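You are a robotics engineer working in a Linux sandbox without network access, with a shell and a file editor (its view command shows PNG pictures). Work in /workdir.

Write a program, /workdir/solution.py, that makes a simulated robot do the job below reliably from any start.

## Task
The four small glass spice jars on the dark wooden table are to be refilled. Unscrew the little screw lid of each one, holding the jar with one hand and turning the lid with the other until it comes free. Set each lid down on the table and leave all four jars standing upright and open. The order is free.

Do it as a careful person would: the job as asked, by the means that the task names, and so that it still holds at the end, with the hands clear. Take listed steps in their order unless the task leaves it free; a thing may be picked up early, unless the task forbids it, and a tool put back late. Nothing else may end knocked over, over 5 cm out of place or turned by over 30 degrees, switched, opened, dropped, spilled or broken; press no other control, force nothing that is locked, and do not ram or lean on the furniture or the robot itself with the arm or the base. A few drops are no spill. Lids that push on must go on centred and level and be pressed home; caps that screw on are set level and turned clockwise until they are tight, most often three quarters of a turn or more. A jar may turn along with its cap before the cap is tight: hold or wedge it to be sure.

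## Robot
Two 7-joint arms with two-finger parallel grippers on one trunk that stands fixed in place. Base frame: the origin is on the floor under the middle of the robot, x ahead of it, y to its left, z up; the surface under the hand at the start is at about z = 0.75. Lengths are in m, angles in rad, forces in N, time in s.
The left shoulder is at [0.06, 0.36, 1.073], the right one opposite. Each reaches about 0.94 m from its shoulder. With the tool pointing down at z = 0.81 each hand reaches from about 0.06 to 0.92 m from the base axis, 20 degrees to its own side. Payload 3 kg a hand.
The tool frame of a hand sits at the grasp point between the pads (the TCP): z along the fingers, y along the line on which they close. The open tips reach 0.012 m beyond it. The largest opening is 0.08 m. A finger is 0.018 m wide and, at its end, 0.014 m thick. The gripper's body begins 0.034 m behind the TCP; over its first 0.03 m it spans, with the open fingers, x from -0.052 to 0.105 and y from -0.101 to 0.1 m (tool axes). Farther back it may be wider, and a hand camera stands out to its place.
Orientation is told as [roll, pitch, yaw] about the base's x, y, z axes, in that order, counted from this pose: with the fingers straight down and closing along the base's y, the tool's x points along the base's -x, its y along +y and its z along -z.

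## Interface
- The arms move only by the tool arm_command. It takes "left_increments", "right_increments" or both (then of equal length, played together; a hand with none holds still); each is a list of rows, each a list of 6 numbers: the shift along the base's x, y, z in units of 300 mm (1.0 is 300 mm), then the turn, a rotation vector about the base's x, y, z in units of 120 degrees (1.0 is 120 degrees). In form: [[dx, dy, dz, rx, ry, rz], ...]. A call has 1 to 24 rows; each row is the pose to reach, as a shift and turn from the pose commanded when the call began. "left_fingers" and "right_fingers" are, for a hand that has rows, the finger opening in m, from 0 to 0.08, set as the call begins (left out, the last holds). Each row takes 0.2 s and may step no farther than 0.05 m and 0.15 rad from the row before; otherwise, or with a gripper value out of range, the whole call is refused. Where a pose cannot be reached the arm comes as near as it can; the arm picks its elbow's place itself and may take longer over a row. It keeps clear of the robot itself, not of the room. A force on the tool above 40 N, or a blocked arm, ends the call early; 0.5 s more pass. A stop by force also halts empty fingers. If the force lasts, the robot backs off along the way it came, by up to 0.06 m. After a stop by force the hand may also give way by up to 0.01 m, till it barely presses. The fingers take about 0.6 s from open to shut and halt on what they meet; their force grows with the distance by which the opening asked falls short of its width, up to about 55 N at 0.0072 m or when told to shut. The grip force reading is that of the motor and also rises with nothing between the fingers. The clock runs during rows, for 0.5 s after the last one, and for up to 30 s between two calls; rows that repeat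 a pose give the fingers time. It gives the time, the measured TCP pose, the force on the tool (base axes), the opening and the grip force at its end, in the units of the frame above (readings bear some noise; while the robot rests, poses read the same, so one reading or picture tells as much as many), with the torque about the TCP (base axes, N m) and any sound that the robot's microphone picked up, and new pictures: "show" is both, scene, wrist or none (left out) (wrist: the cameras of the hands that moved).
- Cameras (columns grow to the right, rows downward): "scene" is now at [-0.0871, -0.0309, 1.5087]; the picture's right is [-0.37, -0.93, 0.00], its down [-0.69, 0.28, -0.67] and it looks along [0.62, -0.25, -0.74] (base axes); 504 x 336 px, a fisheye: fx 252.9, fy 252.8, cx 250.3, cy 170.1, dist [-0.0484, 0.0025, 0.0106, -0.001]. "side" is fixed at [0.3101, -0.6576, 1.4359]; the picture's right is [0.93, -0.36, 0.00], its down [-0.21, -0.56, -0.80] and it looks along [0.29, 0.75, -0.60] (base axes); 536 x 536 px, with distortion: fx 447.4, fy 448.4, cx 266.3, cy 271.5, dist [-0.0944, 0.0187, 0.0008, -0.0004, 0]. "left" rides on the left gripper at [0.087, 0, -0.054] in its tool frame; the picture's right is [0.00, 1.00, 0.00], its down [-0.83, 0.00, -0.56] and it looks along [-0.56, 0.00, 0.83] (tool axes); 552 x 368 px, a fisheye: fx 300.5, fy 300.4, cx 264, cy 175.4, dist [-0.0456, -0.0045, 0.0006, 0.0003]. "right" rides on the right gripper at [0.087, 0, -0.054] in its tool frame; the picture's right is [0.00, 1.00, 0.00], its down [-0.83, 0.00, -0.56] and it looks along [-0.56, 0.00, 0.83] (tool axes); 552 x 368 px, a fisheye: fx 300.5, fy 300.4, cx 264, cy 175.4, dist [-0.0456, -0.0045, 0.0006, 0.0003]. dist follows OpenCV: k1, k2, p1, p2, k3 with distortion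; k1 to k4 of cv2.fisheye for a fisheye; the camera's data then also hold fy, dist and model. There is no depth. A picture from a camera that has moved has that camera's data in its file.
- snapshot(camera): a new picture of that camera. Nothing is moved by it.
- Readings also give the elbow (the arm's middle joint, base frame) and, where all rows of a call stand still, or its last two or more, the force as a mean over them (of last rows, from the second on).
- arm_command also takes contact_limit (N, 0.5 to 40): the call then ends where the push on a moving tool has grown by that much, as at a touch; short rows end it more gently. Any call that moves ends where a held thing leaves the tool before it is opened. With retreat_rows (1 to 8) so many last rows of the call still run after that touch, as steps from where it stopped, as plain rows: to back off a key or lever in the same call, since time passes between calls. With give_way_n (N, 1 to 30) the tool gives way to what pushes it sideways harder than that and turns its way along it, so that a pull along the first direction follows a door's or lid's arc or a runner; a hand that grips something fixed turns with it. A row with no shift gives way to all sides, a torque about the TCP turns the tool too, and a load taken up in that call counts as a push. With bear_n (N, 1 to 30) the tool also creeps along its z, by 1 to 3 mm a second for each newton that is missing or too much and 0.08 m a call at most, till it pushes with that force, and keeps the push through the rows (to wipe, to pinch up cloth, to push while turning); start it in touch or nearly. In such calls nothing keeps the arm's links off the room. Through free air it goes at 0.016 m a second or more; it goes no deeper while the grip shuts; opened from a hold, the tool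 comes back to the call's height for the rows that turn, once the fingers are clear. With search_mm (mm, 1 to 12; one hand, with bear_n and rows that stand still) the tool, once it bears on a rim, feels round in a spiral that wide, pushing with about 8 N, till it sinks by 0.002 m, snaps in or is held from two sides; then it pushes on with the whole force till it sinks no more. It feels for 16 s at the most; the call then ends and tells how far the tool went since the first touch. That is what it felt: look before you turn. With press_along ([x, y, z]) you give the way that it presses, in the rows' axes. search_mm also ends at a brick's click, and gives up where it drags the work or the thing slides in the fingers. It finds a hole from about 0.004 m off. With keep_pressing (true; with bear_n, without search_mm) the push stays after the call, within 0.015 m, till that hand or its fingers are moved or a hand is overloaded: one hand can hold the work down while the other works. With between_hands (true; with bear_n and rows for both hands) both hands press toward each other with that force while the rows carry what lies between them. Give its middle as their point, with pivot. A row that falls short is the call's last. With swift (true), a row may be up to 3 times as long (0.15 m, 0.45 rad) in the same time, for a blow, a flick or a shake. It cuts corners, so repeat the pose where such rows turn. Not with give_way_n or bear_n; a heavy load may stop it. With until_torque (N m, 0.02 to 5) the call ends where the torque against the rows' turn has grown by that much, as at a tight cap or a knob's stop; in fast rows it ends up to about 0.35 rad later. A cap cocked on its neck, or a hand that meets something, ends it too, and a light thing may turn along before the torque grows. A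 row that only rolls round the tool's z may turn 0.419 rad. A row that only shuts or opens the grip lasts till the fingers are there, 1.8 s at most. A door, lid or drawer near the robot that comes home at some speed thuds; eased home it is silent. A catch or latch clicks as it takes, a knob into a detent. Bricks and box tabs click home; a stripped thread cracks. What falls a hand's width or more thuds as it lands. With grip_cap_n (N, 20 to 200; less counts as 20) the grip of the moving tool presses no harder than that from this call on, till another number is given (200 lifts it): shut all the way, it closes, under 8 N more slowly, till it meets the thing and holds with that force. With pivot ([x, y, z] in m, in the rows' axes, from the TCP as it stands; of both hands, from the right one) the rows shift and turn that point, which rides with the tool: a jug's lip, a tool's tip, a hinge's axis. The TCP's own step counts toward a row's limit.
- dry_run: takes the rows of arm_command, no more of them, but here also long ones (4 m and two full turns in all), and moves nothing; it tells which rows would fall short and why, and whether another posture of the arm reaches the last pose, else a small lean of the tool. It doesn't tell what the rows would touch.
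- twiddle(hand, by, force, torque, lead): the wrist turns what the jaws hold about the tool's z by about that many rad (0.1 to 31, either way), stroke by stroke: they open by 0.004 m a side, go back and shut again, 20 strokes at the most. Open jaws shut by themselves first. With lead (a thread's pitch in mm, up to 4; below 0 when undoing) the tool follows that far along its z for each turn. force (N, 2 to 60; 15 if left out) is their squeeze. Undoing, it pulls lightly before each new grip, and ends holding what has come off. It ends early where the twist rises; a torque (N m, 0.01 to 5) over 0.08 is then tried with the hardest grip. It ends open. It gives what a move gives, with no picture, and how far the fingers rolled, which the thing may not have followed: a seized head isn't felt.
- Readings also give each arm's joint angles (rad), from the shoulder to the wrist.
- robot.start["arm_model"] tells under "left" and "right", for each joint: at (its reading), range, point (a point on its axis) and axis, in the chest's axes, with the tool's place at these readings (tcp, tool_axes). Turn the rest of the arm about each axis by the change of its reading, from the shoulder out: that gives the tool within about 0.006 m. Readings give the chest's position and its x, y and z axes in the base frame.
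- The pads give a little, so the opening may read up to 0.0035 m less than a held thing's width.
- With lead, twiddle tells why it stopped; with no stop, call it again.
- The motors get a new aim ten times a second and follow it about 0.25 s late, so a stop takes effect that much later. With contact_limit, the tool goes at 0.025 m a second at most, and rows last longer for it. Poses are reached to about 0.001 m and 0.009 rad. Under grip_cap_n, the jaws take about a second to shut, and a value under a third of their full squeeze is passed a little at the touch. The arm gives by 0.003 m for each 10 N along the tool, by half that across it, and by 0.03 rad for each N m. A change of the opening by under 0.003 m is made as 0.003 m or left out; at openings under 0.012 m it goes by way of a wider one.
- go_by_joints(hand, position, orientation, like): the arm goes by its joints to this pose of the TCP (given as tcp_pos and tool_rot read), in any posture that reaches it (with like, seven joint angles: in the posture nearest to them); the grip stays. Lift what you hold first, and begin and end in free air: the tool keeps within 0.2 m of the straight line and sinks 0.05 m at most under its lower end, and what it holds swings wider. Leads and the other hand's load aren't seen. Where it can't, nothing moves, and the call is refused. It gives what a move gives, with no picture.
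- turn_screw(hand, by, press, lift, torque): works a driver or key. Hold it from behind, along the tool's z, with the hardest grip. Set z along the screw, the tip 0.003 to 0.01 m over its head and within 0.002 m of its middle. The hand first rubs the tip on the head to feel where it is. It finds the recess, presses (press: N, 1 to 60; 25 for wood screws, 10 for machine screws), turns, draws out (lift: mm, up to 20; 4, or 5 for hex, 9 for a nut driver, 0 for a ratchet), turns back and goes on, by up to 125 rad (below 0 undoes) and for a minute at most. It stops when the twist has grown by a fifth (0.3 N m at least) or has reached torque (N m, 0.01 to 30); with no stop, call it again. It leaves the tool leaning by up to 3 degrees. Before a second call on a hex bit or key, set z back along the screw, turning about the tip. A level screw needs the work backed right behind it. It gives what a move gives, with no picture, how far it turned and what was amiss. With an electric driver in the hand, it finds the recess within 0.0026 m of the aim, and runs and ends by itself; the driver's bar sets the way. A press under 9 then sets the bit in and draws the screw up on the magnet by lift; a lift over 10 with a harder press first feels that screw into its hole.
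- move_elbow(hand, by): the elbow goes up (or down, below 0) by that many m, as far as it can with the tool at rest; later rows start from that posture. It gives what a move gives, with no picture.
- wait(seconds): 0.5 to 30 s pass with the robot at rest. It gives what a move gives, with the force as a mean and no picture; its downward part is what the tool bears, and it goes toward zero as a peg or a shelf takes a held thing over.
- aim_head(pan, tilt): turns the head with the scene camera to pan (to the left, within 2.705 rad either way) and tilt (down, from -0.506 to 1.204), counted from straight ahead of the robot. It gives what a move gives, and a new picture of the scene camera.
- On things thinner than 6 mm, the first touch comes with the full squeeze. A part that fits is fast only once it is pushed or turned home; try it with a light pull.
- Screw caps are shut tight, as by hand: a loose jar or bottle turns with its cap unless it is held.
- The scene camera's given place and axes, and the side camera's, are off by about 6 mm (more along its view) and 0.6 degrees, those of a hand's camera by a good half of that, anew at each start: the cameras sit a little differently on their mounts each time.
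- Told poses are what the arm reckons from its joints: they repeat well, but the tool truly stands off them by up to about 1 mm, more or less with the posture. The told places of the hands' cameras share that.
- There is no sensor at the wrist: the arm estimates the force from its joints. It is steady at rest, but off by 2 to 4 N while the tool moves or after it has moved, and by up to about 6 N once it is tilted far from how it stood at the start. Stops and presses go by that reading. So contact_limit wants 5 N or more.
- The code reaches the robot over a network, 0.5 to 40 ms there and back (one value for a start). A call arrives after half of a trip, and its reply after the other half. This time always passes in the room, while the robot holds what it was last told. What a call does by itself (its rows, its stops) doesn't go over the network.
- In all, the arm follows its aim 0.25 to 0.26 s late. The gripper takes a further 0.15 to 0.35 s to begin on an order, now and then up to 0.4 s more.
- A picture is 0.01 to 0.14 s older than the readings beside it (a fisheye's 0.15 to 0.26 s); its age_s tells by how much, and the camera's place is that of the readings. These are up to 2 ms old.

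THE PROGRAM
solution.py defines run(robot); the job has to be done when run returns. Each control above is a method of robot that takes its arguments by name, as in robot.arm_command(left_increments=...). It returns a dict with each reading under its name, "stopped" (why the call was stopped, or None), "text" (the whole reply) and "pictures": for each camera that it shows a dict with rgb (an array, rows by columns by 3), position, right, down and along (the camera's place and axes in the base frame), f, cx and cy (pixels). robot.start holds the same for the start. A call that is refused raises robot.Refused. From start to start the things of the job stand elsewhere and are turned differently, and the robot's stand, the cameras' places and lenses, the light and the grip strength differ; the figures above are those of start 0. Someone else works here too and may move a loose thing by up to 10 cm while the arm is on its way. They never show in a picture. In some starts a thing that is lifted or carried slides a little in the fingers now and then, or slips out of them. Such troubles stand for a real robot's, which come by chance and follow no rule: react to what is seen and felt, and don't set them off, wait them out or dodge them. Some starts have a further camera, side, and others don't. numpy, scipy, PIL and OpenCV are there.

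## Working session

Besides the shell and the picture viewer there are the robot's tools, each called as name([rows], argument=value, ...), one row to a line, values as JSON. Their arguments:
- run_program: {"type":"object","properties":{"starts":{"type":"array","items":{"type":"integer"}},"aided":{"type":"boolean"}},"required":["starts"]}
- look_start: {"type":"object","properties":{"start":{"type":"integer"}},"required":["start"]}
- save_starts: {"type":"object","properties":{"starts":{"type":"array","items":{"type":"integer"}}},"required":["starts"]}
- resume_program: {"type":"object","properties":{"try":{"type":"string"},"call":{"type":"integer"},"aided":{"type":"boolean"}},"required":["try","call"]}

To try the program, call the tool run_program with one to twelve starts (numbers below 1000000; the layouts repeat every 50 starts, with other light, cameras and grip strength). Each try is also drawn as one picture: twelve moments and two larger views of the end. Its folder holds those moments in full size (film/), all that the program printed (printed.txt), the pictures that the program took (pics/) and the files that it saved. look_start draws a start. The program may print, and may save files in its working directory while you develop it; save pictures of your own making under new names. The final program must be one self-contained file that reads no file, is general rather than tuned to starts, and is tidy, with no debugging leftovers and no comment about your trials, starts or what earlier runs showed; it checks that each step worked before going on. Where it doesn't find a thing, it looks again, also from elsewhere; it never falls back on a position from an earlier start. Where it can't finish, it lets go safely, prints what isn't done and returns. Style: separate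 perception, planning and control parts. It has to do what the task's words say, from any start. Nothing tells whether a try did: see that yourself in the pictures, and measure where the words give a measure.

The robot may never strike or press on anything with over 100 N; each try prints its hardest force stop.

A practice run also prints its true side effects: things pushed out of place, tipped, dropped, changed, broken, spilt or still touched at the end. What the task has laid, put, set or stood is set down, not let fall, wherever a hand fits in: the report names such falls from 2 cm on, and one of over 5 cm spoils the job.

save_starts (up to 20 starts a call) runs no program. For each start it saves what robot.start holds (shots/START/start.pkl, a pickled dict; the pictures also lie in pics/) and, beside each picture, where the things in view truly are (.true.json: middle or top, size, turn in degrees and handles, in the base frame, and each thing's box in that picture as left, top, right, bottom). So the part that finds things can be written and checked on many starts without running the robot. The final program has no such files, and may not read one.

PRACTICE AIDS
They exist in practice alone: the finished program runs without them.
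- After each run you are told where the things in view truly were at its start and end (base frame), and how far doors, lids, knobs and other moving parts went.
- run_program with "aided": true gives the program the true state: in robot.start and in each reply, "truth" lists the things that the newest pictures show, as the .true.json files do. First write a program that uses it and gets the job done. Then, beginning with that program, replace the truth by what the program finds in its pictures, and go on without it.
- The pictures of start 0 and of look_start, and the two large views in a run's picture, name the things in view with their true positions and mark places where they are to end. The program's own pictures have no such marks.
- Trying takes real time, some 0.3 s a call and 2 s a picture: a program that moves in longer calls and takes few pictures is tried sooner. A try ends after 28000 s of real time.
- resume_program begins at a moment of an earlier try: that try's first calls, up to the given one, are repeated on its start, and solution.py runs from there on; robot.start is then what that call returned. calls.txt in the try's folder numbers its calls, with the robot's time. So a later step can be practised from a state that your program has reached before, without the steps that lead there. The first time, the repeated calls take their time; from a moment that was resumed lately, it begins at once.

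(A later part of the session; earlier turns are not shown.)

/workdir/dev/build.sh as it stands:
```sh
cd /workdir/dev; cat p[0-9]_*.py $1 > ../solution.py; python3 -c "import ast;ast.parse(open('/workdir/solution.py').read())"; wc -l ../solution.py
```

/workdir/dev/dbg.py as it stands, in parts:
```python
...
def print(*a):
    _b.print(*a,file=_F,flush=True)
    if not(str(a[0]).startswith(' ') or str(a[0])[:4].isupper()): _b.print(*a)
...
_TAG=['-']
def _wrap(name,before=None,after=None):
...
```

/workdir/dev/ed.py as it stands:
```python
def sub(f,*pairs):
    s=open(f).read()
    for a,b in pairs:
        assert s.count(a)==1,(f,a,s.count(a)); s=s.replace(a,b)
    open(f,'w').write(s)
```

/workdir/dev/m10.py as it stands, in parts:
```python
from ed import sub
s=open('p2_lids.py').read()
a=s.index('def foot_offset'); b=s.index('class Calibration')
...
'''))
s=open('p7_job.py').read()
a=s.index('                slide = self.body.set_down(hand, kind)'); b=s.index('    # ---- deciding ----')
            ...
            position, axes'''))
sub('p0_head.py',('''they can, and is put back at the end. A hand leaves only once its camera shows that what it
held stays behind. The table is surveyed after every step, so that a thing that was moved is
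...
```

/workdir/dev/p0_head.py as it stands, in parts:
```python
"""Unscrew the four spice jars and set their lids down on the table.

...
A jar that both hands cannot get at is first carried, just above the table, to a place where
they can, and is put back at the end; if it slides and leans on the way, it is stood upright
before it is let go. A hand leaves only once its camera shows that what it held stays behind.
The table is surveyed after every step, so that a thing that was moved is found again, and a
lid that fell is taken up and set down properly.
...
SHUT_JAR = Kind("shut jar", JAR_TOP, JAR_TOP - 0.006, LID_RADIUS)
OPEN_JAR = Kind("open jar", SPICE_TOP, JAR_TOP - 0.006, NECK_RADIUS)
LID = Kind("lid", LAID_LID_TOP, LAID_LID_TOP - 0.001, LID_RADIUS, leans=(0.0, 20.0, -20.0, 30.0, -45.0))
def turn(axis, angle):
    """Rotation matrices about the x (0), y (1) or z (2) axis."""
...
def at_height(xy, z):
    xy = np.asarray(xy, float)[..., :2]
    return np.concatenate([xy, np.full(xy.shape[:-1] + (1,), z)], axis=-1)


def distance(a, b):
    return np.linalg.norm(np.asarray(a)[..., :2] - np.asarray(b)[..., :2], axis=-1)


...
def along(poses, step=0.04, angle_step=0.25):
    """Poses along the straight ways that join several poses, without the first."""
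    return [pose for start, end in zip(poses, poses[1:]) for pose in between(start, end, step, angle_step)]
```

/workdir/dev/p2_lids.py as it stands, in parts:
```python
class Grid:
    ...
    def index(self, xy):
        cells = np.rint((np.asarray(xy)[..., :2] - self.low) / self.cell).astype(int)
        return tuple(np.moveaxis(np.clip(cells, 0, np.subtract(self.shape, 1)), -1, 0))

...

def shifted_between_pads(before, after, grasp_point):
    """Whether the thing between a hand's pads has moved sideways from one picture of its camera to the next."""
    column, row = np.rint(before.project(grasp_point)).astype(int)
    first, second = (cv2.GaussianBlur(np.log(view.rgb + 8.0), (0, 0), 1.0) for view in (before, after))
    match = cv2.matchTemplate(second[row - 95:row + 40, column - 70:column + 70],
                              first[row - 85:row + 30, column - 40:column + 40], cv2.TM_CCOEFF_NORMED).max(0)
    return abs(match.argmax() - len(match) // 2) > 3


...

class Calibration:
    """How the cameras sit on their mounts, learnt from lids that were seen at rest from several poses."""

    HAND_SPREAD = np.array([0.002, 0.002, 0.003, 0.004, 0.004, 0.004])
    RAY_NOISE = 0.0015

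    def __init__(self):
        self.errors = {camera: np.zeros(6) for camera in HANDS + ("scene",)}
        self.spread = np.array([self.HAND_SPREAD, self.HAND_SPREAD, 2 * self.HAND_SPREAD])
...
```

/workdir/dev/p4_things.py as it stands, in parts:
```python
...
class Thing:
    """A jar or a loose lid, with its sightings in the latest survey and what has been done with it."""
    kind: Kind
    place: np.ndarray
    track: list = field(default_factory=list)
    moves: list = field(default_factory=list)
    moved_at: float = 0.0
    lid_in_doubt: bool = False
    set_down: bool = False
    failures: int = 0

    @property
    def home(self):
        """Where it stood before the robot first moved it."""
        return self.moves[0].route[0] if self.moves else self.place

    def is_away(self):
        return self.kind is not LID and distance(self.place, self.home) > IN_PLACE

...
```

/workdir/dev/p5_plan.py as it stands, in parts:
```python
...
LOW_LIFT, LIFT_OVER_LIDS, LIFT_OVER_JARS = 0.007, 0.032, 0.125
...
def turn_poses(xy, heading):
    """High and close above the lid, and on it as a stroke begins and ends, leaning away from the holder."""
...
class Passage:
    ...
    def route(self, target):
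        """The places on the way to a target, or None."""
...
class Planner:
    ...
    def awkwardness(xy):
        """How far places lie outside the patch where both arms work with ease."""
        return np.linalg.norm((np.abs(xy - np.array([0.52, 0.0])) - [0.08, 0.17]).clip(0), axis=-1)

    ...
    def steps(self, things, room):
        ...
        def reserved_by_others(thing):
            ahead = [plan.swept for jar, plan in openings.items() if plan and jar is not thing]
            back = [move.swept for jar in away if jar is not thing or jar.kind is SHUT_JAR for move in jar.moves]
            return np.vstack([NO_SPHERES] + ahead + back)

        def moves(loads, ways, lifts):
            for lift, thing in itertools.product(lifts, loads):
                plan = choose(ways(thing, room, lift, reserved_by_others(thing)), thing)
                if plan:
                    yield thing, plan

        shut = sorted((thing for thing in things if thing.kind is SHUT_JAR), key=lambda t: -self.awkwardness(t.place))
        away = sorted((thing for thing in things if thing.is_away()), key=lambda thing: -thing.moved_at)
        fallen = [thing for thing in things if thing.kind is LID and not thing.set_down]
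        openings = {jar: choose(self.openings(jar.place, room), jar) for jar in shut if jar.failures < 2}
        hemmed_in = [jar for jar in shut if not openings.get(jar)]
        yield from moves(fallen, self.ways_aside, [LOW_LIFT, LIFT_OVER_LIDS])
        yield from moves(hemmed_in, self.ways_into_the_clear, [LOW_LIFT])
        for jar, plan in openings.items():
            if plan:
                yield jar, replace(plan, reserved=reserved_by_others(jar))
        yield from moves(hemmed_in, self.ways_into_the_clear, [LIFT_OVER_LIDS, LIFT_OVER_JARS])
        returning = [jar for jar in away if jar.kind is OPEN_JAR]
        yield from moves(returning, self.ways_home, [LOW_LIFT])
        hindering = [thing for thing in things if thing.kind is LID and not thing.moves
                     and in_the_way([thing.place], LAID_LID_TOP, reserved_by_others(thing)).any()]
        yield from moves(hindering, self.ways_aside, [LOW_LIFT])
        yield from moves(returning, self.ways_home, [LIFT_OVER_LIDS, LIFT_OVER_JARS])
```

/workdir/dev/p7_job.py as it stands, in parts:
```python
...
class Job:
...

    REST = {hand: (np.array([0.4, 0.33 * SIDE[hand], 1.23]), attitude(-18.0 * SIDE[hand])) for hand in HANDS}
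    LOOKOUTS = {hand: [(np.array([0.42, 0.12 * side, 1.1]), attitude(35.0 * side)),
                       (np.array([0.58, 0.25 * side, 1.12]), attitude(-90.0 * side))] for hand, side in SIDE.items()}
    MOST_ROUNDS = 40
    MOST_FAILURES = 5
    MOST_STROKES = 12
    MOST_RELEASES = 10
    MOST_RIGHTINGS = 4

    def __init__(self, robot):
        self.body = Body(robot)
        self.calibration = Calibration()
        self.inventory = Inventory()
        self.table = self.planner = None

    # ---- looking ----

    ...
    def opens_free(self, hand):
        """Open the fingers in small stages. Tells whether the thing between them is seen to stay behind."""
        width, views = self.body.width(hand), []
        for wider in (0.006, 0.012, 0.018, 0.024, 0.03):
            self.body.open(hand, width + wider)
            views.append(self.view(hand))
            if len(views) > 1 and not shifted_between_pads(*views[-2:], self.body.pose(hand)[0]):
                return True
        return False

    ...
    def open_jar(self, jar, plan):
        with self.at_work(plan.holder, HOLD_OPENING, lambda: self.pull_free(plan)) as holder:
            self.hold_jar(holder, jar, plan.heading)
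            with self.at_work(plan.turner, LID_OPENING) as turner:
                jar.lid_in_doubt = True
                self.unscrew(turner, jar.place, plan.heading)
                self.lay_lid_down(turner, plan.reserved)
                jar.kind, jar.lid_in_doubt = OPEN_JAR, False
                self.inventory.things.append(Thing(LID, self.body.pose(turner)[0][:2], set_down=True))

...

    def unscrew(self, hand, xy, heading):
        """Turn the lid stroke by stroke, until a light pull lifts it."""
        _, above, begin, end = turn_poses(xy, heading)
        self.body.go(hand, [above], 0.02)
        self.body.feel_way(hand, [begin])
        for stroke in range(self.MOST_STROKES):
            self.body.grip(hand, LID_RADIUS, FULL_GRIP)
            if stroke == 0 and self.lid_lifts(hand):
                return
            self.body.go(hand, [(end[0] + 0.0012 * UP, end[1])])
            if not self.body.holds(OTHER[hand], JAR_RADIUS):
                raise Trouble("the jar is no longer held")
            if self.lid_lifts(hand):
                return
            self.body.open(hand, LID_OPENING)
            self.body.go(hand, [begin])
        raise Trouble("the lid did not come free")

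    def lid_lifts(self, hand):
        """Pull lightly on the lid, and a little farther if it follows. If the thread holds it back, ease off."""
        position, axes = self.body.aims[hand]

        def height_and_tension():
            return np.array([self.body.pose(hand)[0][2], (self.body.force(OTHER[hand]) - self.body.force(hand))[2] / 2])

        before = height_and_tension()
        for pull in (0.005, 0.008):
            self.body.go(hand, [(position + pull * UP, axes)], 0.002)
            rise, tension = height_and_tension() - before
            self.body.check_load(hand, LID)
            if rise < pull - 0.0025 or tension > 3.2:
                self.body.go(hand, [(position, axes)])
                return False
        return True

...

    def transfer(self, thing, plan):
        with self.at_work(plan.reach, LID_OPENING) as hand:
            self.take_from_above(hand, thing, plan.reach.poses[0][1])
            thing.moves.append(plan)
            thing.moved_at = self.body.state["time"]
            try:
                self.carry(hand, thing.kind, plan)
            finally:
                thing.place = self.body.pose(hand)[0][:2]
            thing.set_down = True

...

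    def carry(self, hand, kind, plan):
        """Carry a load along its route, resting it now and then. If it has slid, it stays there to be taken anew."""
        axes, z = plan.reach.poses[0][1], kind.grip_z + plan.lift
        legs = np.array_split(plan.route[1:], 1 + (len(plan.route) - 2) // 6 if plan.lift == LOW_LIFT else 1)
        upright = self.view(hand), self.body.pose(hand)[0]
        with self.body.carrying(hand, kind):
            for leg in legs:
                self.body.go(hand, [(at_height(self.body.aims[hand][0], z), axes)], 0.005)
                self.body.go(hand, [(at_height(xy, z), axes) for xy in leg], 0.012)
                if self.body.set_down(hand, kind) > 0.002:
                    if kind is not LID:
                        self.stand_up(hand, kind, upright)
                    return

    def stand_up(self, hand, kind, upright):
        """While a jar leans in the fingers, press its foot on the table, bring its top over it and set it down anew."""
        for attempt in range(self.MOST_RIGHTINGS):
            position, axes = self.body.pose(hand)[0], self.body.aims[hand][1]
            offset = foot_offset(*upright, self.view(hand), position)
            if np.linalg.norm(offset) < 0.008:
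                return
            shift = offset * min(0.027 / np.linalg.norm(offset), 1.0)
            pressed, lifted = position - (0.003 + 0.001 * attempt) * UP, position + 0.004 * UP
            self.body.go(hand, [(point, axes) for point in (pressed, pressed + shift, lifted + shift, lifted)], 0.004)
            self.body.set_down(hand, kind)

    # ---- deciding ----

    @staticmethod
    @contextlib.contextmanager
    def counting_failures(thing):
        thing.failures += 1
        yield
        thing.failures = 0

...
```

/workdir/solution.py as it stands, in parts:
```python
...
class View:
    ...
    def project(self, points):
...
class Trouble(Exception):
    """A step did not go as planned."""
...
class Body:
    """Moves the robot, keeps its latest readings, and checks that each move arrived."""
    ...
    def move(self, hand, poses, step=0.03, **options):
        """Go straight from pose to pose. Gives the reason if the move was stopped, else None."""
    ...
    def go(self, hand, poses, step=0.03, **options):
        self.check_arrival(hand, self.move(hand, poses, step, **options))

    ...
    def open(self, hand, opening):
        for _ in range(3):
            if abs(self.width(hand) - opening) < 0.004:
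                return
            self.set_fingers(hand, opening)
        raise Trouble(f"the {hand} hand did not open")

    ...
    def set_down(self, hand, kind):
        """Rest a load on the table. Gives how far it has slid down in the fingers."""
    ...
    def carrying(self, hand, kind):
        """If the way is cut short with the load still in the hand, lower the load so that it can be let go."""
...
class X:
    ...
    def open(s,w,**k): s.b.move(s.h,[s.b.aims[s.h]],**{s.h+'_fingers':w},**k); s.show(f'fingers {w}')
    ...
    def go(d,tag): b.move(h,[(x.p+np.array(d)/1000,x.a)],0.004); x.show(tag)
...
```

```bash
cd /workdir/dev; mkdir -p bak5; cp p[0-9]_*.py dbg.py bak5/; cat ed.py; cat > edit20.py <<'EOF'
from ed import sub
import re
s=open('p2_lids.py').read()
a=s.index('def shifted_between_pads'); b=s.index('class Calibration')
s=s[:a]+'''def match_between_pads(before, after, grasp_point):
    """Find the thing between a hand's pads again in its camera's next picture: (rows, columns) moved, and likeness."""
    column, row = np.rint(before.project(grasp_point)).astype(int)
    first, second = (cv2.GaussianBlur(np.log(view.rgb + 8.0), (0, 0), 1.0) for view in (before, after))
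    match = cv2.matchTemplate(second[row - 95:row + 40, column - 70:column + 70],
                              first[row - 85:row + 30, column - 40:column + 40], cv2.TM_CCOEFF_NORMED)
    return np.unravel_index(match.argmax(), match.shape) - np.array(match.shape) // 2, match.max()


def follows_a_pad(before, after, grasp_point):
    (_, columns), _ = match_between_pads(before, after, grasp_point)
    return abs(columns) > 3


def may_have_slid(before, after, grasp_point):
    moved, likeness = match_between_pads(before, after, grasp_point)
    return np.abs(moved).max() > 1 or likeness < 0.85


'''+s[b:]
open('p2_lids.py','w').write(s)
s=open('p7_job.py').read()
a=s.index('    def carry(self'); b=s.index('    # ---- deciding')
s=s[:a]+'''    def carry(self, hand, kind, plan):
        """Carry a load along its route. A jar that slides is set down at once, to be taken anew."""
        position, axes = self.body.aims[hand]
        way = [(at_height(xy, kind.grip_z + plan.lift), axes) for xy in [position] + plan.route[1:]]
        with self.body.carrying(hand, kind):
            if kind is LID or plan.lift > LOW_LIFT:
                self.body.go(hand, way[:1], 0.005)
                self.body.go(hand, way[1:], 0.012)
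            elif self.slides_on_the_way(hand, kind, way):
                return
            self.body.set_down(hand, kind)

    def slides_on_the_way(self, hand, kind, way):
        """Go in steps too short for a dragging foot to tip the jar. Whenever it looks different, feel for the table."""
        view = self.view(hand)
        for pose in way[:1] + along(way, 0.015):
            before, grasp_point = view, self.body.pose(hand)[0]
            self.body.go(hand, [pose], 0.008)
            view = self.view(hand)
            if may_have_slid(before, view, grasp_point):
                if self.body.set_down(hand, kind) > 0.002:
                    return True
                self.body.go(hand, [pose], 0.005)
        return False

'''+s[b:]
s=s.replace("    MOST_RIGHTINGS = 4\n","").replace("not shifted_between_pads(","not follows_a_pad(")
open('p7_job.py','w').write(s)
sub('p7_job.py','''                self.unscrew(turner, jar.place, plan.heading)
''','''                self.unscrew(turner, jar, plan.heading)
                jar.lid_was_free = True
''')
sub('p7_job.py','''    def unscrew(self, hand, xy, heading):
        """Turn the lid stroke by stroke, until a light pull lifts it."""
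        _, above, begin, end = turn_poses(xy, heading)
''','''    def unscrew(self, hand, jar, heading):
        """Turn the lid stroke by stroke, until a light pull lifts it."""
        _, above, begin, end = turn_poses(jar.place, heading)
''')
sub('p7_job.py','''            if stroke == 0 and self.lid_lifts(hand):
                return
''','''            if stroke == 0 and self.lid_lifts(hand):
                return
            if jar.lid_was_free and not self.lid_turns_lightly(hand):
                jar.wedged = True
                raise Trouble("the lid fell back and is wedged on the neck")
''')
sub('p7_job.py','''    def lid_lifts(self, hand):
''','''    def lid_turns_lightly(self, hand):
        position, axes = self.body.aims[hand]
        return not self.body.move(hand, [(position, turn(2, angle) @ axes) for angle in np.arange(0.05, 0.4, 0.05)],
                                  until_torque=0.6)

    def lid_lifts(self, hand):
''')
sub('p4_things.py','''    lid_in_doubt: bool = False
''','''    lid_in_doubt: bool = False
    lid_was_free: bool = False
    wedged: bool = False
''')
sub('p5_plan.py','''            back = [move.swept for jar in away if jar is not thing or jar.kind is SHUT_JAR for move in jar.moves]
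''','''            back = [move.swept for jar in away if jar is not thing or jar in shut for move in jar.moves]
''')
sub('p5_plan.py','''        shut = sorted((thing for thing in things if thing.kind is SHUT_JAR), key=lambda t: -self.awkwardness(t.place))
''','''        shut = sorted((thing for thing in things if thing.kind is SHUT_JAR and not thing.wedged),
                      key=lambda jar: -self.awkwardness(jar.place))
''')
sub('p5_plan.py','''        returning = [jar for jar in away if jar.kind is OPEN_JAR]
''','''        returning = [jar for jar in away if jar not in shut]
''')
sub('p0_head.py','''they can, and is put back at the end; if it slides and leans on the way, it is stood upright
before it is let go. A hand leaves only once its camera shows that what it held stays behind.
''','''they can, and is put back at the end; if it slides in the fingers on the way, it is set down and
taken anew. A hand leaves only once its camera shows that what it held stays behind.
''')
s=open('dbg.py').read()
a=s.index('_sbp=')
s=s[:a]+'''_mbp=match_between_pads
def match_between_pads(before,after,g):
    r=_mbp(before,after,g); print('MATCH',_TAG[-1],r[0].tolist(),round(float(r[1]),3)); return r
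_sd=Body.set_down
def _s(self,hand,kind):
    r=_sd(self,hand,kind); print('DOWN',_TAG[-1],kind.name,round(1000*r,1)); return r
Body.set_down=_s
_wrap('slides_on_the_way',after=lambda s,r,*a:r)
_wrap('lid_turns_lightly',after=lambda s,r,*a:r)
'''
s=s.replace('''        if rep.get('truth') and a['camera']=='scene\'''','''        if rep.get('truth') and _TAG[-1] in('slides_on_the_way','transfer'): print('    jar',[(t['centre'],t['tilt']) for t in rep['truth'] if t['name']=='spice jar' and distance(t['centre'],self.pose(a['camera'])[0])<0.04])
        if rep.get('truth') and a['camera']=='scene\'''')
open('dbg.py','w').write(s)
EOF
python3 edit20.py; sh build.sh dbg.py; awk 'length>120' p[0-9]_*.py; python3 -m pyflakes ../solution.py 2>/dev/null | head
```

```text
def sub(f,*pairs):
    s=open(f).read()
    for a,b in pairs:
        assert s.count(a)==1,(f,a,s.count(a)); s=s.replace(a,b)
    open(f,'w').write(s)
1725 ../solution.pyTraceback (most recent call last):
  File "/workdir/dev/edit20.py", line 56, in <module>
    sub('p7_job.py','''                self.unscrew(turner, jar.place, plan.heading)
    ~~~^^^^^^^^^^^^^^^^^^^^^^^^^^^^^^^^^^^^^^^^^^^^^^^^^^^^^^^^^^^^^^^^^^^^^^^^^^^^^
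    ''','''                self.unscrew(turner, jar, plan.heading)
    ^^^^^^^^^^^^^^^^^^^^^^^^^^^^^^^^^^^^^^^^^^^^^^^^^^^^^^^^^^^^^^
                    jar.lid_was_free = True
                    ^^^^^^^^^^^^^^^^^^^^^^^
    ''')
    ^^^^
  File "/workdir/dev/ed.py", line 3, in sub
    for a,b in pairs:
        ^^^
ValueError: too many values to unpack (expected 2)
```

```bash
cd /workdir/dev; cp bak5/* .; sed -i 's/^from ed import sub$/import ed\ndef sub(f,a,b): ed.sub(f,(a,b))/' edit20.py; python3 edit20.py; sh build.sh dbg.py; awk 'length>120' p[0-9]_*.py; python3 -c "
import sys; sys.path.insert(0,'..'); import os; os.chdir('/tmp'); sys.path.insert(0,'/workdir'); import solution; print('ok')"
```

```text
1729 ../solution.py
ok
```

run_program(starts=[722,745,717,534,308,211,330,314,322,117,748,736], aided=true)

```text
start 722: the program ran to its end; ended at 1062 s after 969 calls; force stops 0; side effects: none; picture: runs/071_start722/film.png
truly, at the start (base frame, m): spice jar middle [0.429, 0.051, 0.8], turned -121.0 degrees; spice jar middle [0.507, 0.004, 0.8], turned -79.0 degrees; spice jar middle [0.668, 0.338, 0.8], turned 110.0 degrees; spice jar middle [0.743, 0.027, 0.8], turned -44.0 degrees; lid middle [0.507, 0.004, 0.844], turned -79.0 degrees; lid middle [0.668, 0.338, 0.844], turned 110.0 degrees; pumpkin middle [0.497, 0.414, 0.837], turned -91.0 degrees; lid middle [0.429, 0.051, 0.844], turned -121.0 degrees; lid middle [0.743, 0.027, 0.844], turned -44.0 degrees; walnut middle [0.835, -0.094, 0.772], turned -99.0 degrees; walnut middle [0.844, -0.223, 0.771], turned 28.0 degrees; quince middle [0.84, 0.354, 0.797], turned -56.0 degrees; walnut middle [0.87, -0.147, 0.771], turned 27.0 degrees; quince middle [0.842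, 0.451, 0.797], turned 116.0 degrees; quince middle [0.837, 0.26, 0.797], turned -158.0 degrees; walnut middle [0.857, -0.053, 0.771], turned -79.0 degrees
truly, at the end (base frame, m): spice jar middle [0.429, 0.051, 0.8], turned -122.0 degrees; spice jar middle [0.507, 0.004, 0.8], turned -76.0 degrees; spice jar middle [0.665, 0.339, 0.8], turned 115.0 degrees; spice jar middle [0.746, 0.027, 0.8], turned -45.0 degrees; pumpkin middle [0.497, 0.414, 0.837], turned -91.0 degrees
Looking again, because the lid slid out of the right hand.
Looking again, because the lid slid out of the left hand.
Looking again, because there is no place for the lid.
All four jars stand open, and their lids lie on the table.

start 745: the program ran to its end; ended at 601 s after 488 calls; force stops 0; side effects: none; picture: runs/071_start745/film.png
truly, at the start (base frame, m): spice jar middle [0.41, 0.162, 0.8], turned -117.0 degrees; spice jar middle [0.672, -0.194, 0.8], turned 68.0 degrees; spice jar middle [0.691, -0.121, 0.8], turned 84.0 degrees; spice jar middle [0.8, 0.016, 0.8], turned -130.0 degrees; lid middle [0.672, -0.194, 0.844], turned 68.0 degrees; lid middle [0.691, -0.121, 0.844], turned 84.0 degrees; lid middle [0.41, 0.162, 0.844], turned -117.0 degrees; pumpkin middle [0.54, 0.445, 0.837], turned -89.0 degrees; lid middle [0.8, 0.016, 0.844], turned -130.0 degrees; walnut middle [0.896, -0.133, 0.771], turned -179.0 degrees; quince middle [0.888, 0.207, 0.795], turned -172.0 degrees; walnut middle [0.952, -0.148, 0.771], turned -170.0 degrees; walnut middle [0.932, -0.103, 0.771], turned 29.0 degrees; quince middle [0.885, 0.303, 0.797], turned -156.0 degrees
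truly, at the end (base frame, m): spice jar middle [0.413, 0.157, 0.8], turned -113.0 degrees; spice jar middle [0.669, -0.195, 0.8], turned 74.0 degrees; spice jar middle [0.691, -0.121, 0.8], turned 85.0 degrees; spice jar middle [0.787, 0.016, 0.8], turned -134.0 degrees
All four jars stand open, and their lids lie on the table.

start 717: the program ran to its end; ended at 856 s after 827 calls; force stops 0; side effects: none; picture: runs/071_start717/film.png
truly, at the start (base frame, m): spice jar middle [0.505, 0.385, 0.8], turned 86.0 degrees; spice jar middle [0.598, 0.035, 0.8], turned -2.0 degrees; spice jar middle [0.505, 0.18, 0.8], turned 137.0 degrees; spice jar middle [0.588, 0.238, 0.8], turned 166.0 degrees; lid middle [0.505, 0.385, 0.844], turned 86.0 degrees; lid middle [0.505, 0.18, 0.844], turned 137.0 degrees; lid middle [0.598, 0.035, 0.844], turned -2.0 degrees; pumpkin middle [0.421, 0.525, 0.837], turned -85.0 degrees; lid middle [0.588, 0.238, 0.844], turned 166.0 degrees; quince middle [0.775, 0.409, 0.797], turned -152.0 degrees
truly, at the end (base frame, m): spice jar middle [0.504, 0.385, 0.8], turned 95.0 degrees; spice jar middle [0.595, 0.036, 0.8], turned -4.0 degrees; spice jar middle [0.505, 0.181, 0.8], turned 138.0 degrees; spice jar middle [0.59, 0.238, 0.8], turned 165.0 degrees
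Looking again, because there is no place for the lid.
All four jars stand open, and their lids lie on the table.

start 534: the program ran to its end; ended at 895 s after 866 calls; force stops 0; side effects: none; picture: runs/071_start534/film.png
truly, at the start (base frame, m): spice jar middle [0.553, 0.056, 0.8], turned 176.0 degrees; spice jar middle [0.62, 0.165, 0.8], turned -108.0 degrees; spice jar middle [0.687, 0.481, 0.8], turned 62.0 degrees; spice jar middle [0.693, 0.324, 0.8], turned 143.0 degrees; lid middle [0.553, 0.056, 0.844], turned 176.0 degrees; lid middle [0.62, 0.165, 0.844], turned -108.0 degrees; pumpkin middle [0.503, 0.484, 0.837], turned -85.0 degrees; lid middle [0.687, 0.481, 0.844], turned 62.0 degrees; lid middle [0.693, 0.324, 0.844], turned 143.0 degrees
truly, at the end (base frame, m): spice jar middle [0.552, 0.056, 0.8], turned -176.0 degrees; spice jar middle [0.622, 0.165, 0.8], turned -105.0 degrees; spice jar middle [0.694, 0.482, 0.8], turned 64.0 degrees; spice jar middle [0.693, 0.317, 0.8], turned 143.0 degrees
All four jars stand open, and their lids lie on the table.

start 308: the program ran to its end; ended at 673 s after 577 calls; force stops 0; side effects: none; picture: runs/071_start308/film.png
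truly, at the start (base frame, m): spice jar middle [0.544, 0.004, 0.8], turned -22.0 degrees; spice jar middle [0.637, -0.02, 0.8], turned -163.0 degrees; spice jar middle [0.758, 0.091, 0.8], turned 141.0 degrees; spice jar middle [0.644, -0.153, 0.8], turned 129.0 degrees; lid middle [0.644, -0.153, 0.844], turned 129.0 degrees; lid middle [0.544, 0.004, 0.844], turned -22.0 degrees; lid middle [0.637, -0.02, 0.844], turned -163.0 degrees; lid middle [0.758, 0.091, 0.844], turned 141.0 degrees; pumpkin middle [0.482, 0.555, 0.837], turned -86.0 degrees; quince middle [0.842, 0.336, 0.795], turned -169.0 degrees
truly, at the end (base frame, m): spice jar middle [0.545, 0.001, 0.8], turned -9.0 degrees; spice jar middle [0.632, -0.02, 0.8], turned -156.0 degrees; spice jar middle [0.76, 0.092, 0.8], turned 137.0 degrees; spice jar middle [0.641, -0.154, 0.8], turned 130.0 degrees
All four jars stand open, and their lids lie on the table.

start 211: the program ran to its end; ended at 613 s after 569 calls; force stops 0; side effects: none; picture: runs/071_start211/film.png
truly, at the start (base frame, m): spice jar middle [0.366, 0.01, 0.8], turned 46.0 degrees; spice jar middle [0.59, -0.235, 0.8], turned 171.0 degrees; spice jar middle [0.567, -0.006, 0.8], turned -48.0 degrees; spice jar middle [0.753, -0.332, 0.8], turned 173.0 degrees; lid middle [0.567, -0.006, 0.844], turned -48.0 degrees; lid middle [0.59, -0.235, 0.844], turned 171.0 degrees; quince middle [0.849, 0.173, 0.795], turned -175.0 degrees; quince middle [0.85, 0.269, 0.797], turned -158.0 degrees; lid middle [0.366, 0.01, 0.844], turned 46.0 degrees; pumpkin middle [0.512, 0.426, 0.837], turned -92.0 degrees; quince middle [0.854, 0.363, 0.797], turned -56.0 degrees; quince middle [0.941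, 0.169, 0.797], turned -23.0 degrees; walnut middle [0.866, -0.044, 0.771], turned -80.0 degrees; quince crate middle [0.899, 0.314, 0.8], turned -92.0 degrees; quince middle [0.943, 0.265, 0.799], turned 44.0 degrees; walnut middle [0.844, -0.085, 0.772], turned -99.0 degrees
truly, at the end (base frame, m): spice jar middle [0.366, 0.01, 0.8], turned 54.0 degrees; spice jar middle [0.587, -0.236, 0.8], turned 171.0 degrees; spice jar middle [0.567, -0.005, 0.8], turned -46.0 degrees; spice jar middle [0.751, -0.331, 0.8], turned 173.0 degrees; pumpkin middle [0.512, 0.426, 0.837], turned -92.0 degrees
All four jars stand open, and their lids lie on the table.

start 330: the program ran to its end; ended at 648 s after 516 calls; force stops 0; side effects: none; picture: runs/071_start330/film.png
truly, at the start (base frame, m): spice jar middle [0.505, -0.039, 0.8], turned -62.0 degrees; spice jar middle [0.535, 0.246, 0.8], turned -56.0 degrees; spice jar middle [0.67, 0.29, 0.8], turned 175.0 degrees; spice jar middle [0.732, -0.077, 0.8], turned -173.0 degrees; lid middle [0.732, -0.077, 0.844], turned -173.0 degrees; lid middle [0.535, 0.246, 0.844], turned -56.0 degrees; lid middle [0.505, -0.039, 0.844], turned -62.0 degrees; lid middle [0.67, 0.29, 0.844], turned 175.0 degrees; walnut middle [0.814, -0.098, 0.771], turned 179.0 degrees; pumpkin middle [0.48, 0.492, 0.837], turned -91.0 degrees; walnut middle [0.826, -0.145, 0.771], turned 28.0 degrees; walnut middle [0.817, -0.016, 0.772], turned -99.0 degrees; walnut middle [0.852, -0.069, 0.771], turned 27.0 degrees; walnut middle [0.87, -0.115, 0.771], turned -172.0 degrees; walnut middle [0.859, -0.019, 0.771], turned -172.0 degrees; walnut crate middle [0.879, -0.036, 0.785], turned -91.0 degrees
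truly, at the end (base frame, m): spice jar middle [0.505, -0.039, 0.8], turned -62.0 degrees; spice jar middle [0.534, 0.246, 0.8], turned -56.0 degrees; spice jar middle [0.66, 0.289, 0.8], turned 173.0 degrees; spice jar middle [0.717, -0.077, 0.8], turned -170.0 degrees
All four jars stand open, and their lids lie on the table.

start 314: the program ran to its end; ended at 657 s after 569 calls; force stops 0; side effects: none; picture: runs/071_start314/film.png
truly, at the start (base frame, m): spice jar middle [0.614, 0.186, 0.8], turned 15.0 degrees; spice jar middle [0.593, -0.113, 0.8], turned 141.0 degrees; spice jar middle [0.62, 0.106, 0.8], turned 144.0 degrees; spice jar middle [0.57, -0.226, 0.8], turned 120.0 degrees; lid middle [0.57, -0.226, 0.844], turned 120.0 degrees; lid middle [0.614, 0.186, 0.844], turned 15.0 degrees; lid middle [0.62, 0.106, 0.844], turned 144.0 degrees; pumpkin middle [0.511, 0.35, 0.837], turned -91.0 degrees; lid middle [0.593, -0.113, 0.844], turned 141.0 degrees; quince middle [0.852, 0.197, 0.797], turned -157.0 degrees; quince middle [0.854, 0.291, 0.797], turned -55.0 degrees; quince middle [0.852, 0.101, 0.795], turned -174.0 degrees; walnut middle [0.861, -0.286, 0.771], turned 28.0 degrees
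truly, at the end (base frame, m): spice jar middle [0.614, 0.188, 0.8], turned 15.0 degrees; spice jar middle [0.594, -0.113, 0.8], turned 136.0 degrees; spice jar middle [0.621, 0.105, 0.8], turned 144.0 degrees; spice jar middle [0.57, -0.227, 0.8], turned 121.0 degrees; pumpkin middle [0.511, 0.35, 0.837], turned -91.0 degrees
All four jars stand open, and their lids lie on the table.

start 322: the program ran to its end; ended at 681 s after 564 calls; force stops 0; side effects: none; picture: runs/071_start322/film.png
truly, at the start (base frame, m): spice jar middle [0.429, 0.051, 0.8], turned -121.0 degrees; spice jar middle [0.507, 0.004, 0.8], turned -79.0 degrees; spice jar middle [0.668, 0.338, 0.8], turned 110.0 degrees; spice jar middle [0.743, 0.027, 0.8], turned -44.0 degrees; lid middle [0.507, 0.004, 0.844], turned -79.0 degrees; lid middle [0.429, 0.051, 0.844], turned -121.0 degrees; pumpkin middle [0.497, 0.414, 0.837], turned -91.0 degrees; lid middle [0.668, 0.338, 0.844], turned 110.0 degrees; lid middle [0.743, 0.027, 0.844], turned -44.0 degrees; walnut middle [0.835, -0.094, 0.772], turned -99.0 degrees; walnut middle [0.832, -0.176, 0.771], turned 179.0 degrees; quince middle [0.837, 0.26, 0.797], turned -158.0 degrees; walnut middle [0.857, -0.053, 0.771], turned -79.0 degrees; quince middle [0.84, 0.354, 0.797], turned -56.0 degrees
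truly, at the end (base frame, m): spice jar middle [0.427, 0.051, 0.8], turned -115.0 degrees; spice jar middle [0.507, 0.005, 0.8], turned -76.0 degrees; spice jar middle [0.69, 0.325, 0.8], turned 112.0 degrees; spice jar middle [0.743, 0.028, 0.8], turned -44.0 degrees; pumpkin middle [0.497, 0.414, 0.837], turned -91.0 degrees
All four jars stand open, and their lids lie on the table.

start 117: the program ran to its end; ended at 732 s after 714 calls; force stops 0; side effects: none; picture: runs/071_start117/film.png
truly, at the start (base frame, m): spice jar middle [0.505, 0.385, 0.8], turned 86.0 degrees; spice jar middle [0.598, 0.035, 0.8], turned -2.0 degrees; spice jar middle [0.505, 0.18, 0.8], turned 137.0 degrees; spice jar middle [0.588, 0.238, 0.8], turned 166.0 degrees; pumpkin middle [0.421, 0.525, 0.837], turned -85.0 degrees; lid middle [0.505, 0.385, 0.844], turned 86.0 degrees; lid middle [0.598, 0.035, 0.844], turned -2.0 degrees; lid middle [0.505, 0.18, 0.844], turned 137.0 degrees; lid middle [0.588, 0.238, 0.844], turned 166.0 degrees; quince middle [0.768, 0.502, 0.797], turned -50.0 degrees; quince middle [0.759, 0.599, 0.797], turned 122.0 degrees; quince middle [0.775, 0.408, 0.797], turned -152.0 degrees; walnut middle [0.817, -0.026, 0.771], turned -175.0 degrees; walnut middle [0.811, 0.057, 0.772], turned -92.0 degrees; walnut middle [0.833, -0.071, 0.771], turned 34.0 degrees; quince crate middle [0.818, 0.459, 0.8], turned -85.0 degrees
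truly, at the end (base frame, m): spice jar middle [0.505, 0.387, 0.8], turned 94.0 degrees; spice jar middle [0.598, 0.034, 0.8], turned -3.0 degrees; spice jar middle [0.505, 0.18, 0.8], turned 137.0 degrees; spice jar middle [0.587, 0.239, 0.8], turned 165.0 degrees
All four jars stand open, and their lids lie on the table.

start 748: the program ran to its end; ended at 416 s after 277 calls; force stops 0; side effects: none; picture: runs/071_start748/film.png
truly, at the start (base frame, m): spice jar middle [0.466, -0.012, 0.8], turned 25.0 degrees; spice jar middle [0.414, -0.199, 0.8], turned -78.0 degrees; spice jar middle [0.643, -0.189, 0.8], turned -131.0 degrees; spice jar middle [0.66, 0.115, 0.8], turned -172.0 degrees; lid middle [0.66, 0.115, 0.844], turned -172.0 degrees; lid middle [0.466, -0.012, 0.844], turned 25.0 degrees; lid middle [0.414, -0.199, 0.844], turned -78.0 degrees; lid middle [0.643, -0.189, 0.844], turned -131.0 degrees; quince middle [0.839, 0.148, 0.795], turned -175.0 degrees; quince middle [0.841, 0.245, 0.797], turned -159.0 degrees; pumpkin middle [0.504, 0.404, 0.837], turned -92.0 degrees; walnut middle [0.855, -0.068, 0.771], turned -80.0 degrees; quince middle [0.932, 0.144, 0.797], turned -23.0 degrees; walnut middle [0.833, -0.109, 0.772], turned -100.0 degrees; quince middle [0.845, 0.339, 0.797], turned -57.0 degrees; walnut middle [0.901, -0.025, 0.772], turned 66.0 degrees
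truly, at the end (base frame, m): spice jar middle [0.466, -0.013, 0.8], turned 25.0 degrees; spice jar middle [0.412, -0.199, 0.8], turned -76.0 degrees; spice jar middle [0.643, -0.189, 0.8], turned -132.0 degrees; spice jar middle [0.662, 0.112, 0.8], turned -171.0 degrees; pumpkin middle [0.504, 0.404, 0.837], turned -92.0 degrees
All four jars stand open, and their lids lie on the table.

start 736: the program ran to its end; ended at 612 s after 469 calls; force stops 0; side effects: none; picture: runs/071_start736/film.png
truly, at the start (base frame, m): spice jar middle [0.465, -0.033, 0.8], turned -128.0 degrees; spice jar middle [0.571, -0.036, 0.8], turned 164.0 degrees; spice jar middle [0.529, 0.245, 0.8], turned -59.0 degrees; spice jar middle [0.683, -0.168, 0.8], turned -180.0 degrees; lid middle [0.683, -0.168, 0.844], turned -180.0 degrees; lid middle [0.529, 0.245, 0.844], turned -59.0 degrees; lid middle [0.571, -0.036, 0.844], turned 164.0 degrees; lid middle [0.465, -0.033, 0.844], turned -128.0 degrees; walnut middle [0.856, -0.174, 0.771], turned 31.0 degrees; walnut middle [0.842, -0.128, 0.771], turned -178.0 degrees; quince middle [0.83, 0.212, 0.795], turned -171.0 degrees; pumpkin middle [0.478, 0.445, 0.837], turned -88.0 degrees; quince middle [0.825, 0.308, 0.797], turned -155.0 degrees; walnut middle [0.899, -0.142, 0.771], turned -169.0 degrees; walnut middle [0.878, -0.097, 0.771], turned 30.0 degrees; walnut middle [0.841, -0.045, 0.772], turned -96.0 degrees
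truly, at the end (base frame, m): spice jar middle [0.465, -0.034, 0.8], turned -125.0 degrees; spice jar middle [0.573, -0.037, 0.8], turned 164.0 degrees; spice jar middle [0.521, 0.229, 0.8], turned -55.0 degrees; spice jar middle [0.653, -0.169, 0.8], turned -180.0 degrees; pumpkin middle [0.478, 0.445, 0.837], turned -88.0 degrees
All four jars stand open, and their lids lie on the table.
```

```bash
cd /workdir; cat > dev/slides.py <<'EOF'
import glob,re,sys,numpy as np
n={'shut':[0,0],'open':[0,0]}
for f in sorted(glob.glob(f'runs/{sys.argv[1]}_*/trace.txt')):
    L=open(f).read().split('\n'); hist=[]; kind='shut'; tilt='?'
    for i,l in enumerate(L):
        if l.startswith('TRANSFER'): kind=l.split()[2]; hist=[]
        if l.startswith('    jar'): 
            t=eval(l[7:]); tilt=t[0][1] if t else '?'
        if l.startswith('MATCH slides'):
            hist.append((l.split('way ')[1],tilt)); n[kind][0]+=1
        if l.startswith('DOWN') and 'jar' in l:
            d=float(l.split()[-1])
            if d>1: print(f.split('/')[1],l,len(hist),hist[-3:])
            elif 'slides' in l: n[kind][1]+=1
print('steps, false alarms',n)
EOF
python3 dev/slides.py 071; grep -n -B22 "no place" runs/071_start717/trace.txt | cut -c1-230
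```

```text
071_start308 DOWN slides_on_the_way shut jar 8.0 4 [('[0, 0] 0.996', 1), ('[0, 0] 0.996', 1), ('[-10, 1] 0.862', 1)]
071_start308 DOWN slides_on_the_way open jar 7.7 3 [('[0, 0] 0.977', 0), ('[0, 0] 0.961', 0), ('[-10, 1] 0.429', 2)]
071_start322 DOWN slides_on_the_way shut jar 7.9 6 [('[0, 0] 0.996', 0), ('[0, 0] 0.995', 0), ('[-10, 1] 0.943', 1)]
071_start322 DOWN slides_on_the_way shut jar 7.8 11 [('[0, 0] 0.998', 0), ('[0, 0] 0.997', 0), ('[-9, 0] 0.963', 1)]
071_start330 DOWN slides_on_the_way shut jar 7.6 3 [('[0, 0] 0.998', 0), ('[0, 0] 0.996', 0), ('[-7, 1] 0.947', 3)]
071_start534 DOWN slides_on_the_way open jar 7.8 6 [('[0, 0] 0.975', 0), ('[0, 0] 0.946', 0), ('[-10, -3] 0.507', 2)]
071_start534 DOWN slides_on_the_way open jar 7.3 14 [('[0, 0] 0.926', 1), ('[0, 0] 0.947', 1), ('[-10, -6] 0.46', 3)]
071_start534 DOWN slides_on_the_way open jar 5.1 5 [('[0, 0] 0.952', 0), ('[0, 0] 0.964', 0), ('[-10, 0] 0.821', 0)]
071_start717 DOWN slides_on_the_way shut jar 7.1 7 [('[0, 0] 0.994', 1), ('[0, 0] 0.995', 1), ('[-10, 2] 0.856', 4)]
071_start717 DOWN slides_on_the_way open jar 6.7 4 [('[0, 0] 0.989', 0), ('[0, 0] 0.992', 0), ('[-10, 1] 0.635', 1)]
071_start717 DOWN slides_on_the_way open jar 3.0 37 [('[0, 0] 0.858', 1), ('[0, -1] 0.866', 1), ('[-7, -1] 0.602', 0)]
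071_start722 DOWN slides_on_the_way shut jar 7.8 4 [('[0, 0] 0.997', 0), ('[0, 0] 0.997', 0), ('[-10, 1] 0.925', 3)]
071_start722 DOWN slides_on_the_way open jar 1.4 15 [('[0, 0] 0.969', 0), ('[0, 0] 0.937', 0), ('[-2, 0] 0.845', 0)]
071_start722 DOWN slides_on_the_way open jar 1.5 16 [('[0, 0] 0.937', 0), ('[-2, 0] 0.845', 0), ('[-1, 0] 0.823', 0)]
071_start722 DOWN carry open jar 1.2 56 [('[0, 0] 0.993', 0), ('[0, 0] 0.99', 0), ('[0, 0] 0.986', 0)]
071_start722 DOWN slides_on_the_way open jar 6.1 7 [('[0, 0] 0.83', 0), ('[0, 0] 0.872', 1), ('[-6, 0] 0.799', 0)]
071_start736 DOWN slides_on_the_way open jar 7.6 8 [('[0, 0] 0.979', 1), ('[0, 0] 0.98', 1), ('[-10, 0] 0.485', 0)]
steps, false alarms {'shut': [665, 3], 'open': [587, 71]}
383-    t=266.0 lid_lifts arm l p=[0.3593, 0.2005, 0.8511] F=[-3.0, -0.2, -0.3] Tz=0.27 w=0.0384 oF=[4.8, -2.7, -0.2] ow=0.0413  
384-LID_LIFTS False
385-    t=267.1 unscrew arm l p=[0.3601, 0.2004, 0.8512] F=[0.2, 0.5, 0.2] Tz=0.24 w=0.0563 oF=[3.4, -3.0, -0.9] ow=0.0413  
386-    t=269.8 unscrew arm l p=[0.3599, 0.2014, 0.8499] F=[0.3, 0.5, -0.5] Tz=0.08 w=0.0563 oF=[3.4, -2.7, -0.6] ow=0.0413  
387-    t=271.4 unscrew arm l p=[0.3603, 0.2004, 0.8502] F=[2.2, -0.3, 0.8] Tz=0.16 w=0.0391 oF=[3.1, 0.2, -1.7] ow=0.0413  
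388-    t=274.1 unscrew arm l p=[0.3593, 0.2003, 0.8508] F=[-1.1, 0.1, 0.2] Tz=0.16 w=0.0391 oF=[5.4, -2.3, -1.3] ow=0.0413  
389-    t=275.2 lid_lifts arm l p=[0.36, 0.2004, 0.8561] F=[0.9, 0.3, -0.8] Tz=0.12 w=0.0391 oF=[4.2, -3.5, -1.6] ow=0.0413  
390-    t=276.1 lid_lifts arm l p=[0.36, 0.2005, 0.8594] F=[-0.6, 1.0, 0.9] Tz=0.09 w=0.0391 oF=[4.0, -3.9, 0.5] ow=0.0413  
391-LID_LIFTS True
392-    t=278.4 lay_lid_down arm l p=[0.3599, 0.2008, 0.8518] F=[-0.3, 1.4, 1.1] Tz=0.13 w=0.0384 oF=[2.2, -1.4, -0.3] ow=0.0413 stopped in row 6 (left hand): the force on the tool changed by as much as was asked; the commanded po
393-    t=279.8 open_jar arm l p=[0.3599, 0.2008, 0.8518] F=[-0.1, 1.4, 0.2] Tz=0.14 w=0.0443 oF=[1.9, -1.3, 0.1] ow=0.0413  
394-    t=280.7 open_jar arm l p=[0.3599, 0.2008, 0.8518] F=[-0.1, 1.3, 0.6] Tz=0.14 w=0.0503 oF=[1.8, -1.2, 0.1] ow=0.0413  
395-MATCH open_jar [0, 0] 0.998
396-    t=281.6 open_jar arm l p=[0.3599, 0.2008, 0.8518] F=[0.0, 1.4, 0.4] Tz=0.14 w=0.0563 oF=[1.9, -1.3, 0.1] ow=0.0413  
397-    t=283.7 open_jar arm l p=[0.3603, 0.2013, 1.0002] F=[0.4, -0.4, 0.0] Tz=-0.01 w=0.0563 oF=[2.5, -2.1, -1.1] ow=0.0413  
398-    t=285.9 rest go_ l p=[0.4002, 0.3299, 1.2299] F=[0.9, -0.3, -1.1] Tz=0.08 w=0.0563 oF=[2.5, -1.8, -0.7] ow=0.0413  
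399-    t=287.1 open_jar arm r p=[0.3603, 0.198, 0.8131] F=[2.9, -1.4, -0.6] Tz=0.59 w=0.0473 oF=[0.9, 0.4, -0.6] ow=0.0563  
400-    t=288.1 open_jar arm r p=[0.3604, 0.198, 0.8131] F=[2.7, -1.5, -0.5] Tz=0.57 w=0.0533 oF=[0.9, 0.4, -0.4] ow=0.0563  
401-MATCH open_jar [2, 0] 0.993
402-    t=289.2 open_jar arm r p=[0.3604, 0.198, 0.8131] F=[2.9, -1.4, -0.5] Tz=0.59 w=0.0703 oF=[0.9, 0.5, -0.5] ow=0.0563  
403-    t=291.7 open_jar arm r p=[0.3603, 0.1975, 0.9992] F=[2.5, -1.6, -1.4] Tz=0.41 w=0.0703 oF=[0.5, 1.4, -0.5] ow=0.0563  
404-    t=296.1 rest go_ r p=[0.4002, -0.3301, 1.2303] F=[-1.5, -2.2, -2.1] Tz=0.0 w=0.0703 oF=[0.0, 0.3, -0.2] ow=0.0563  
405:Looking again, because there is no place for the lid.
```

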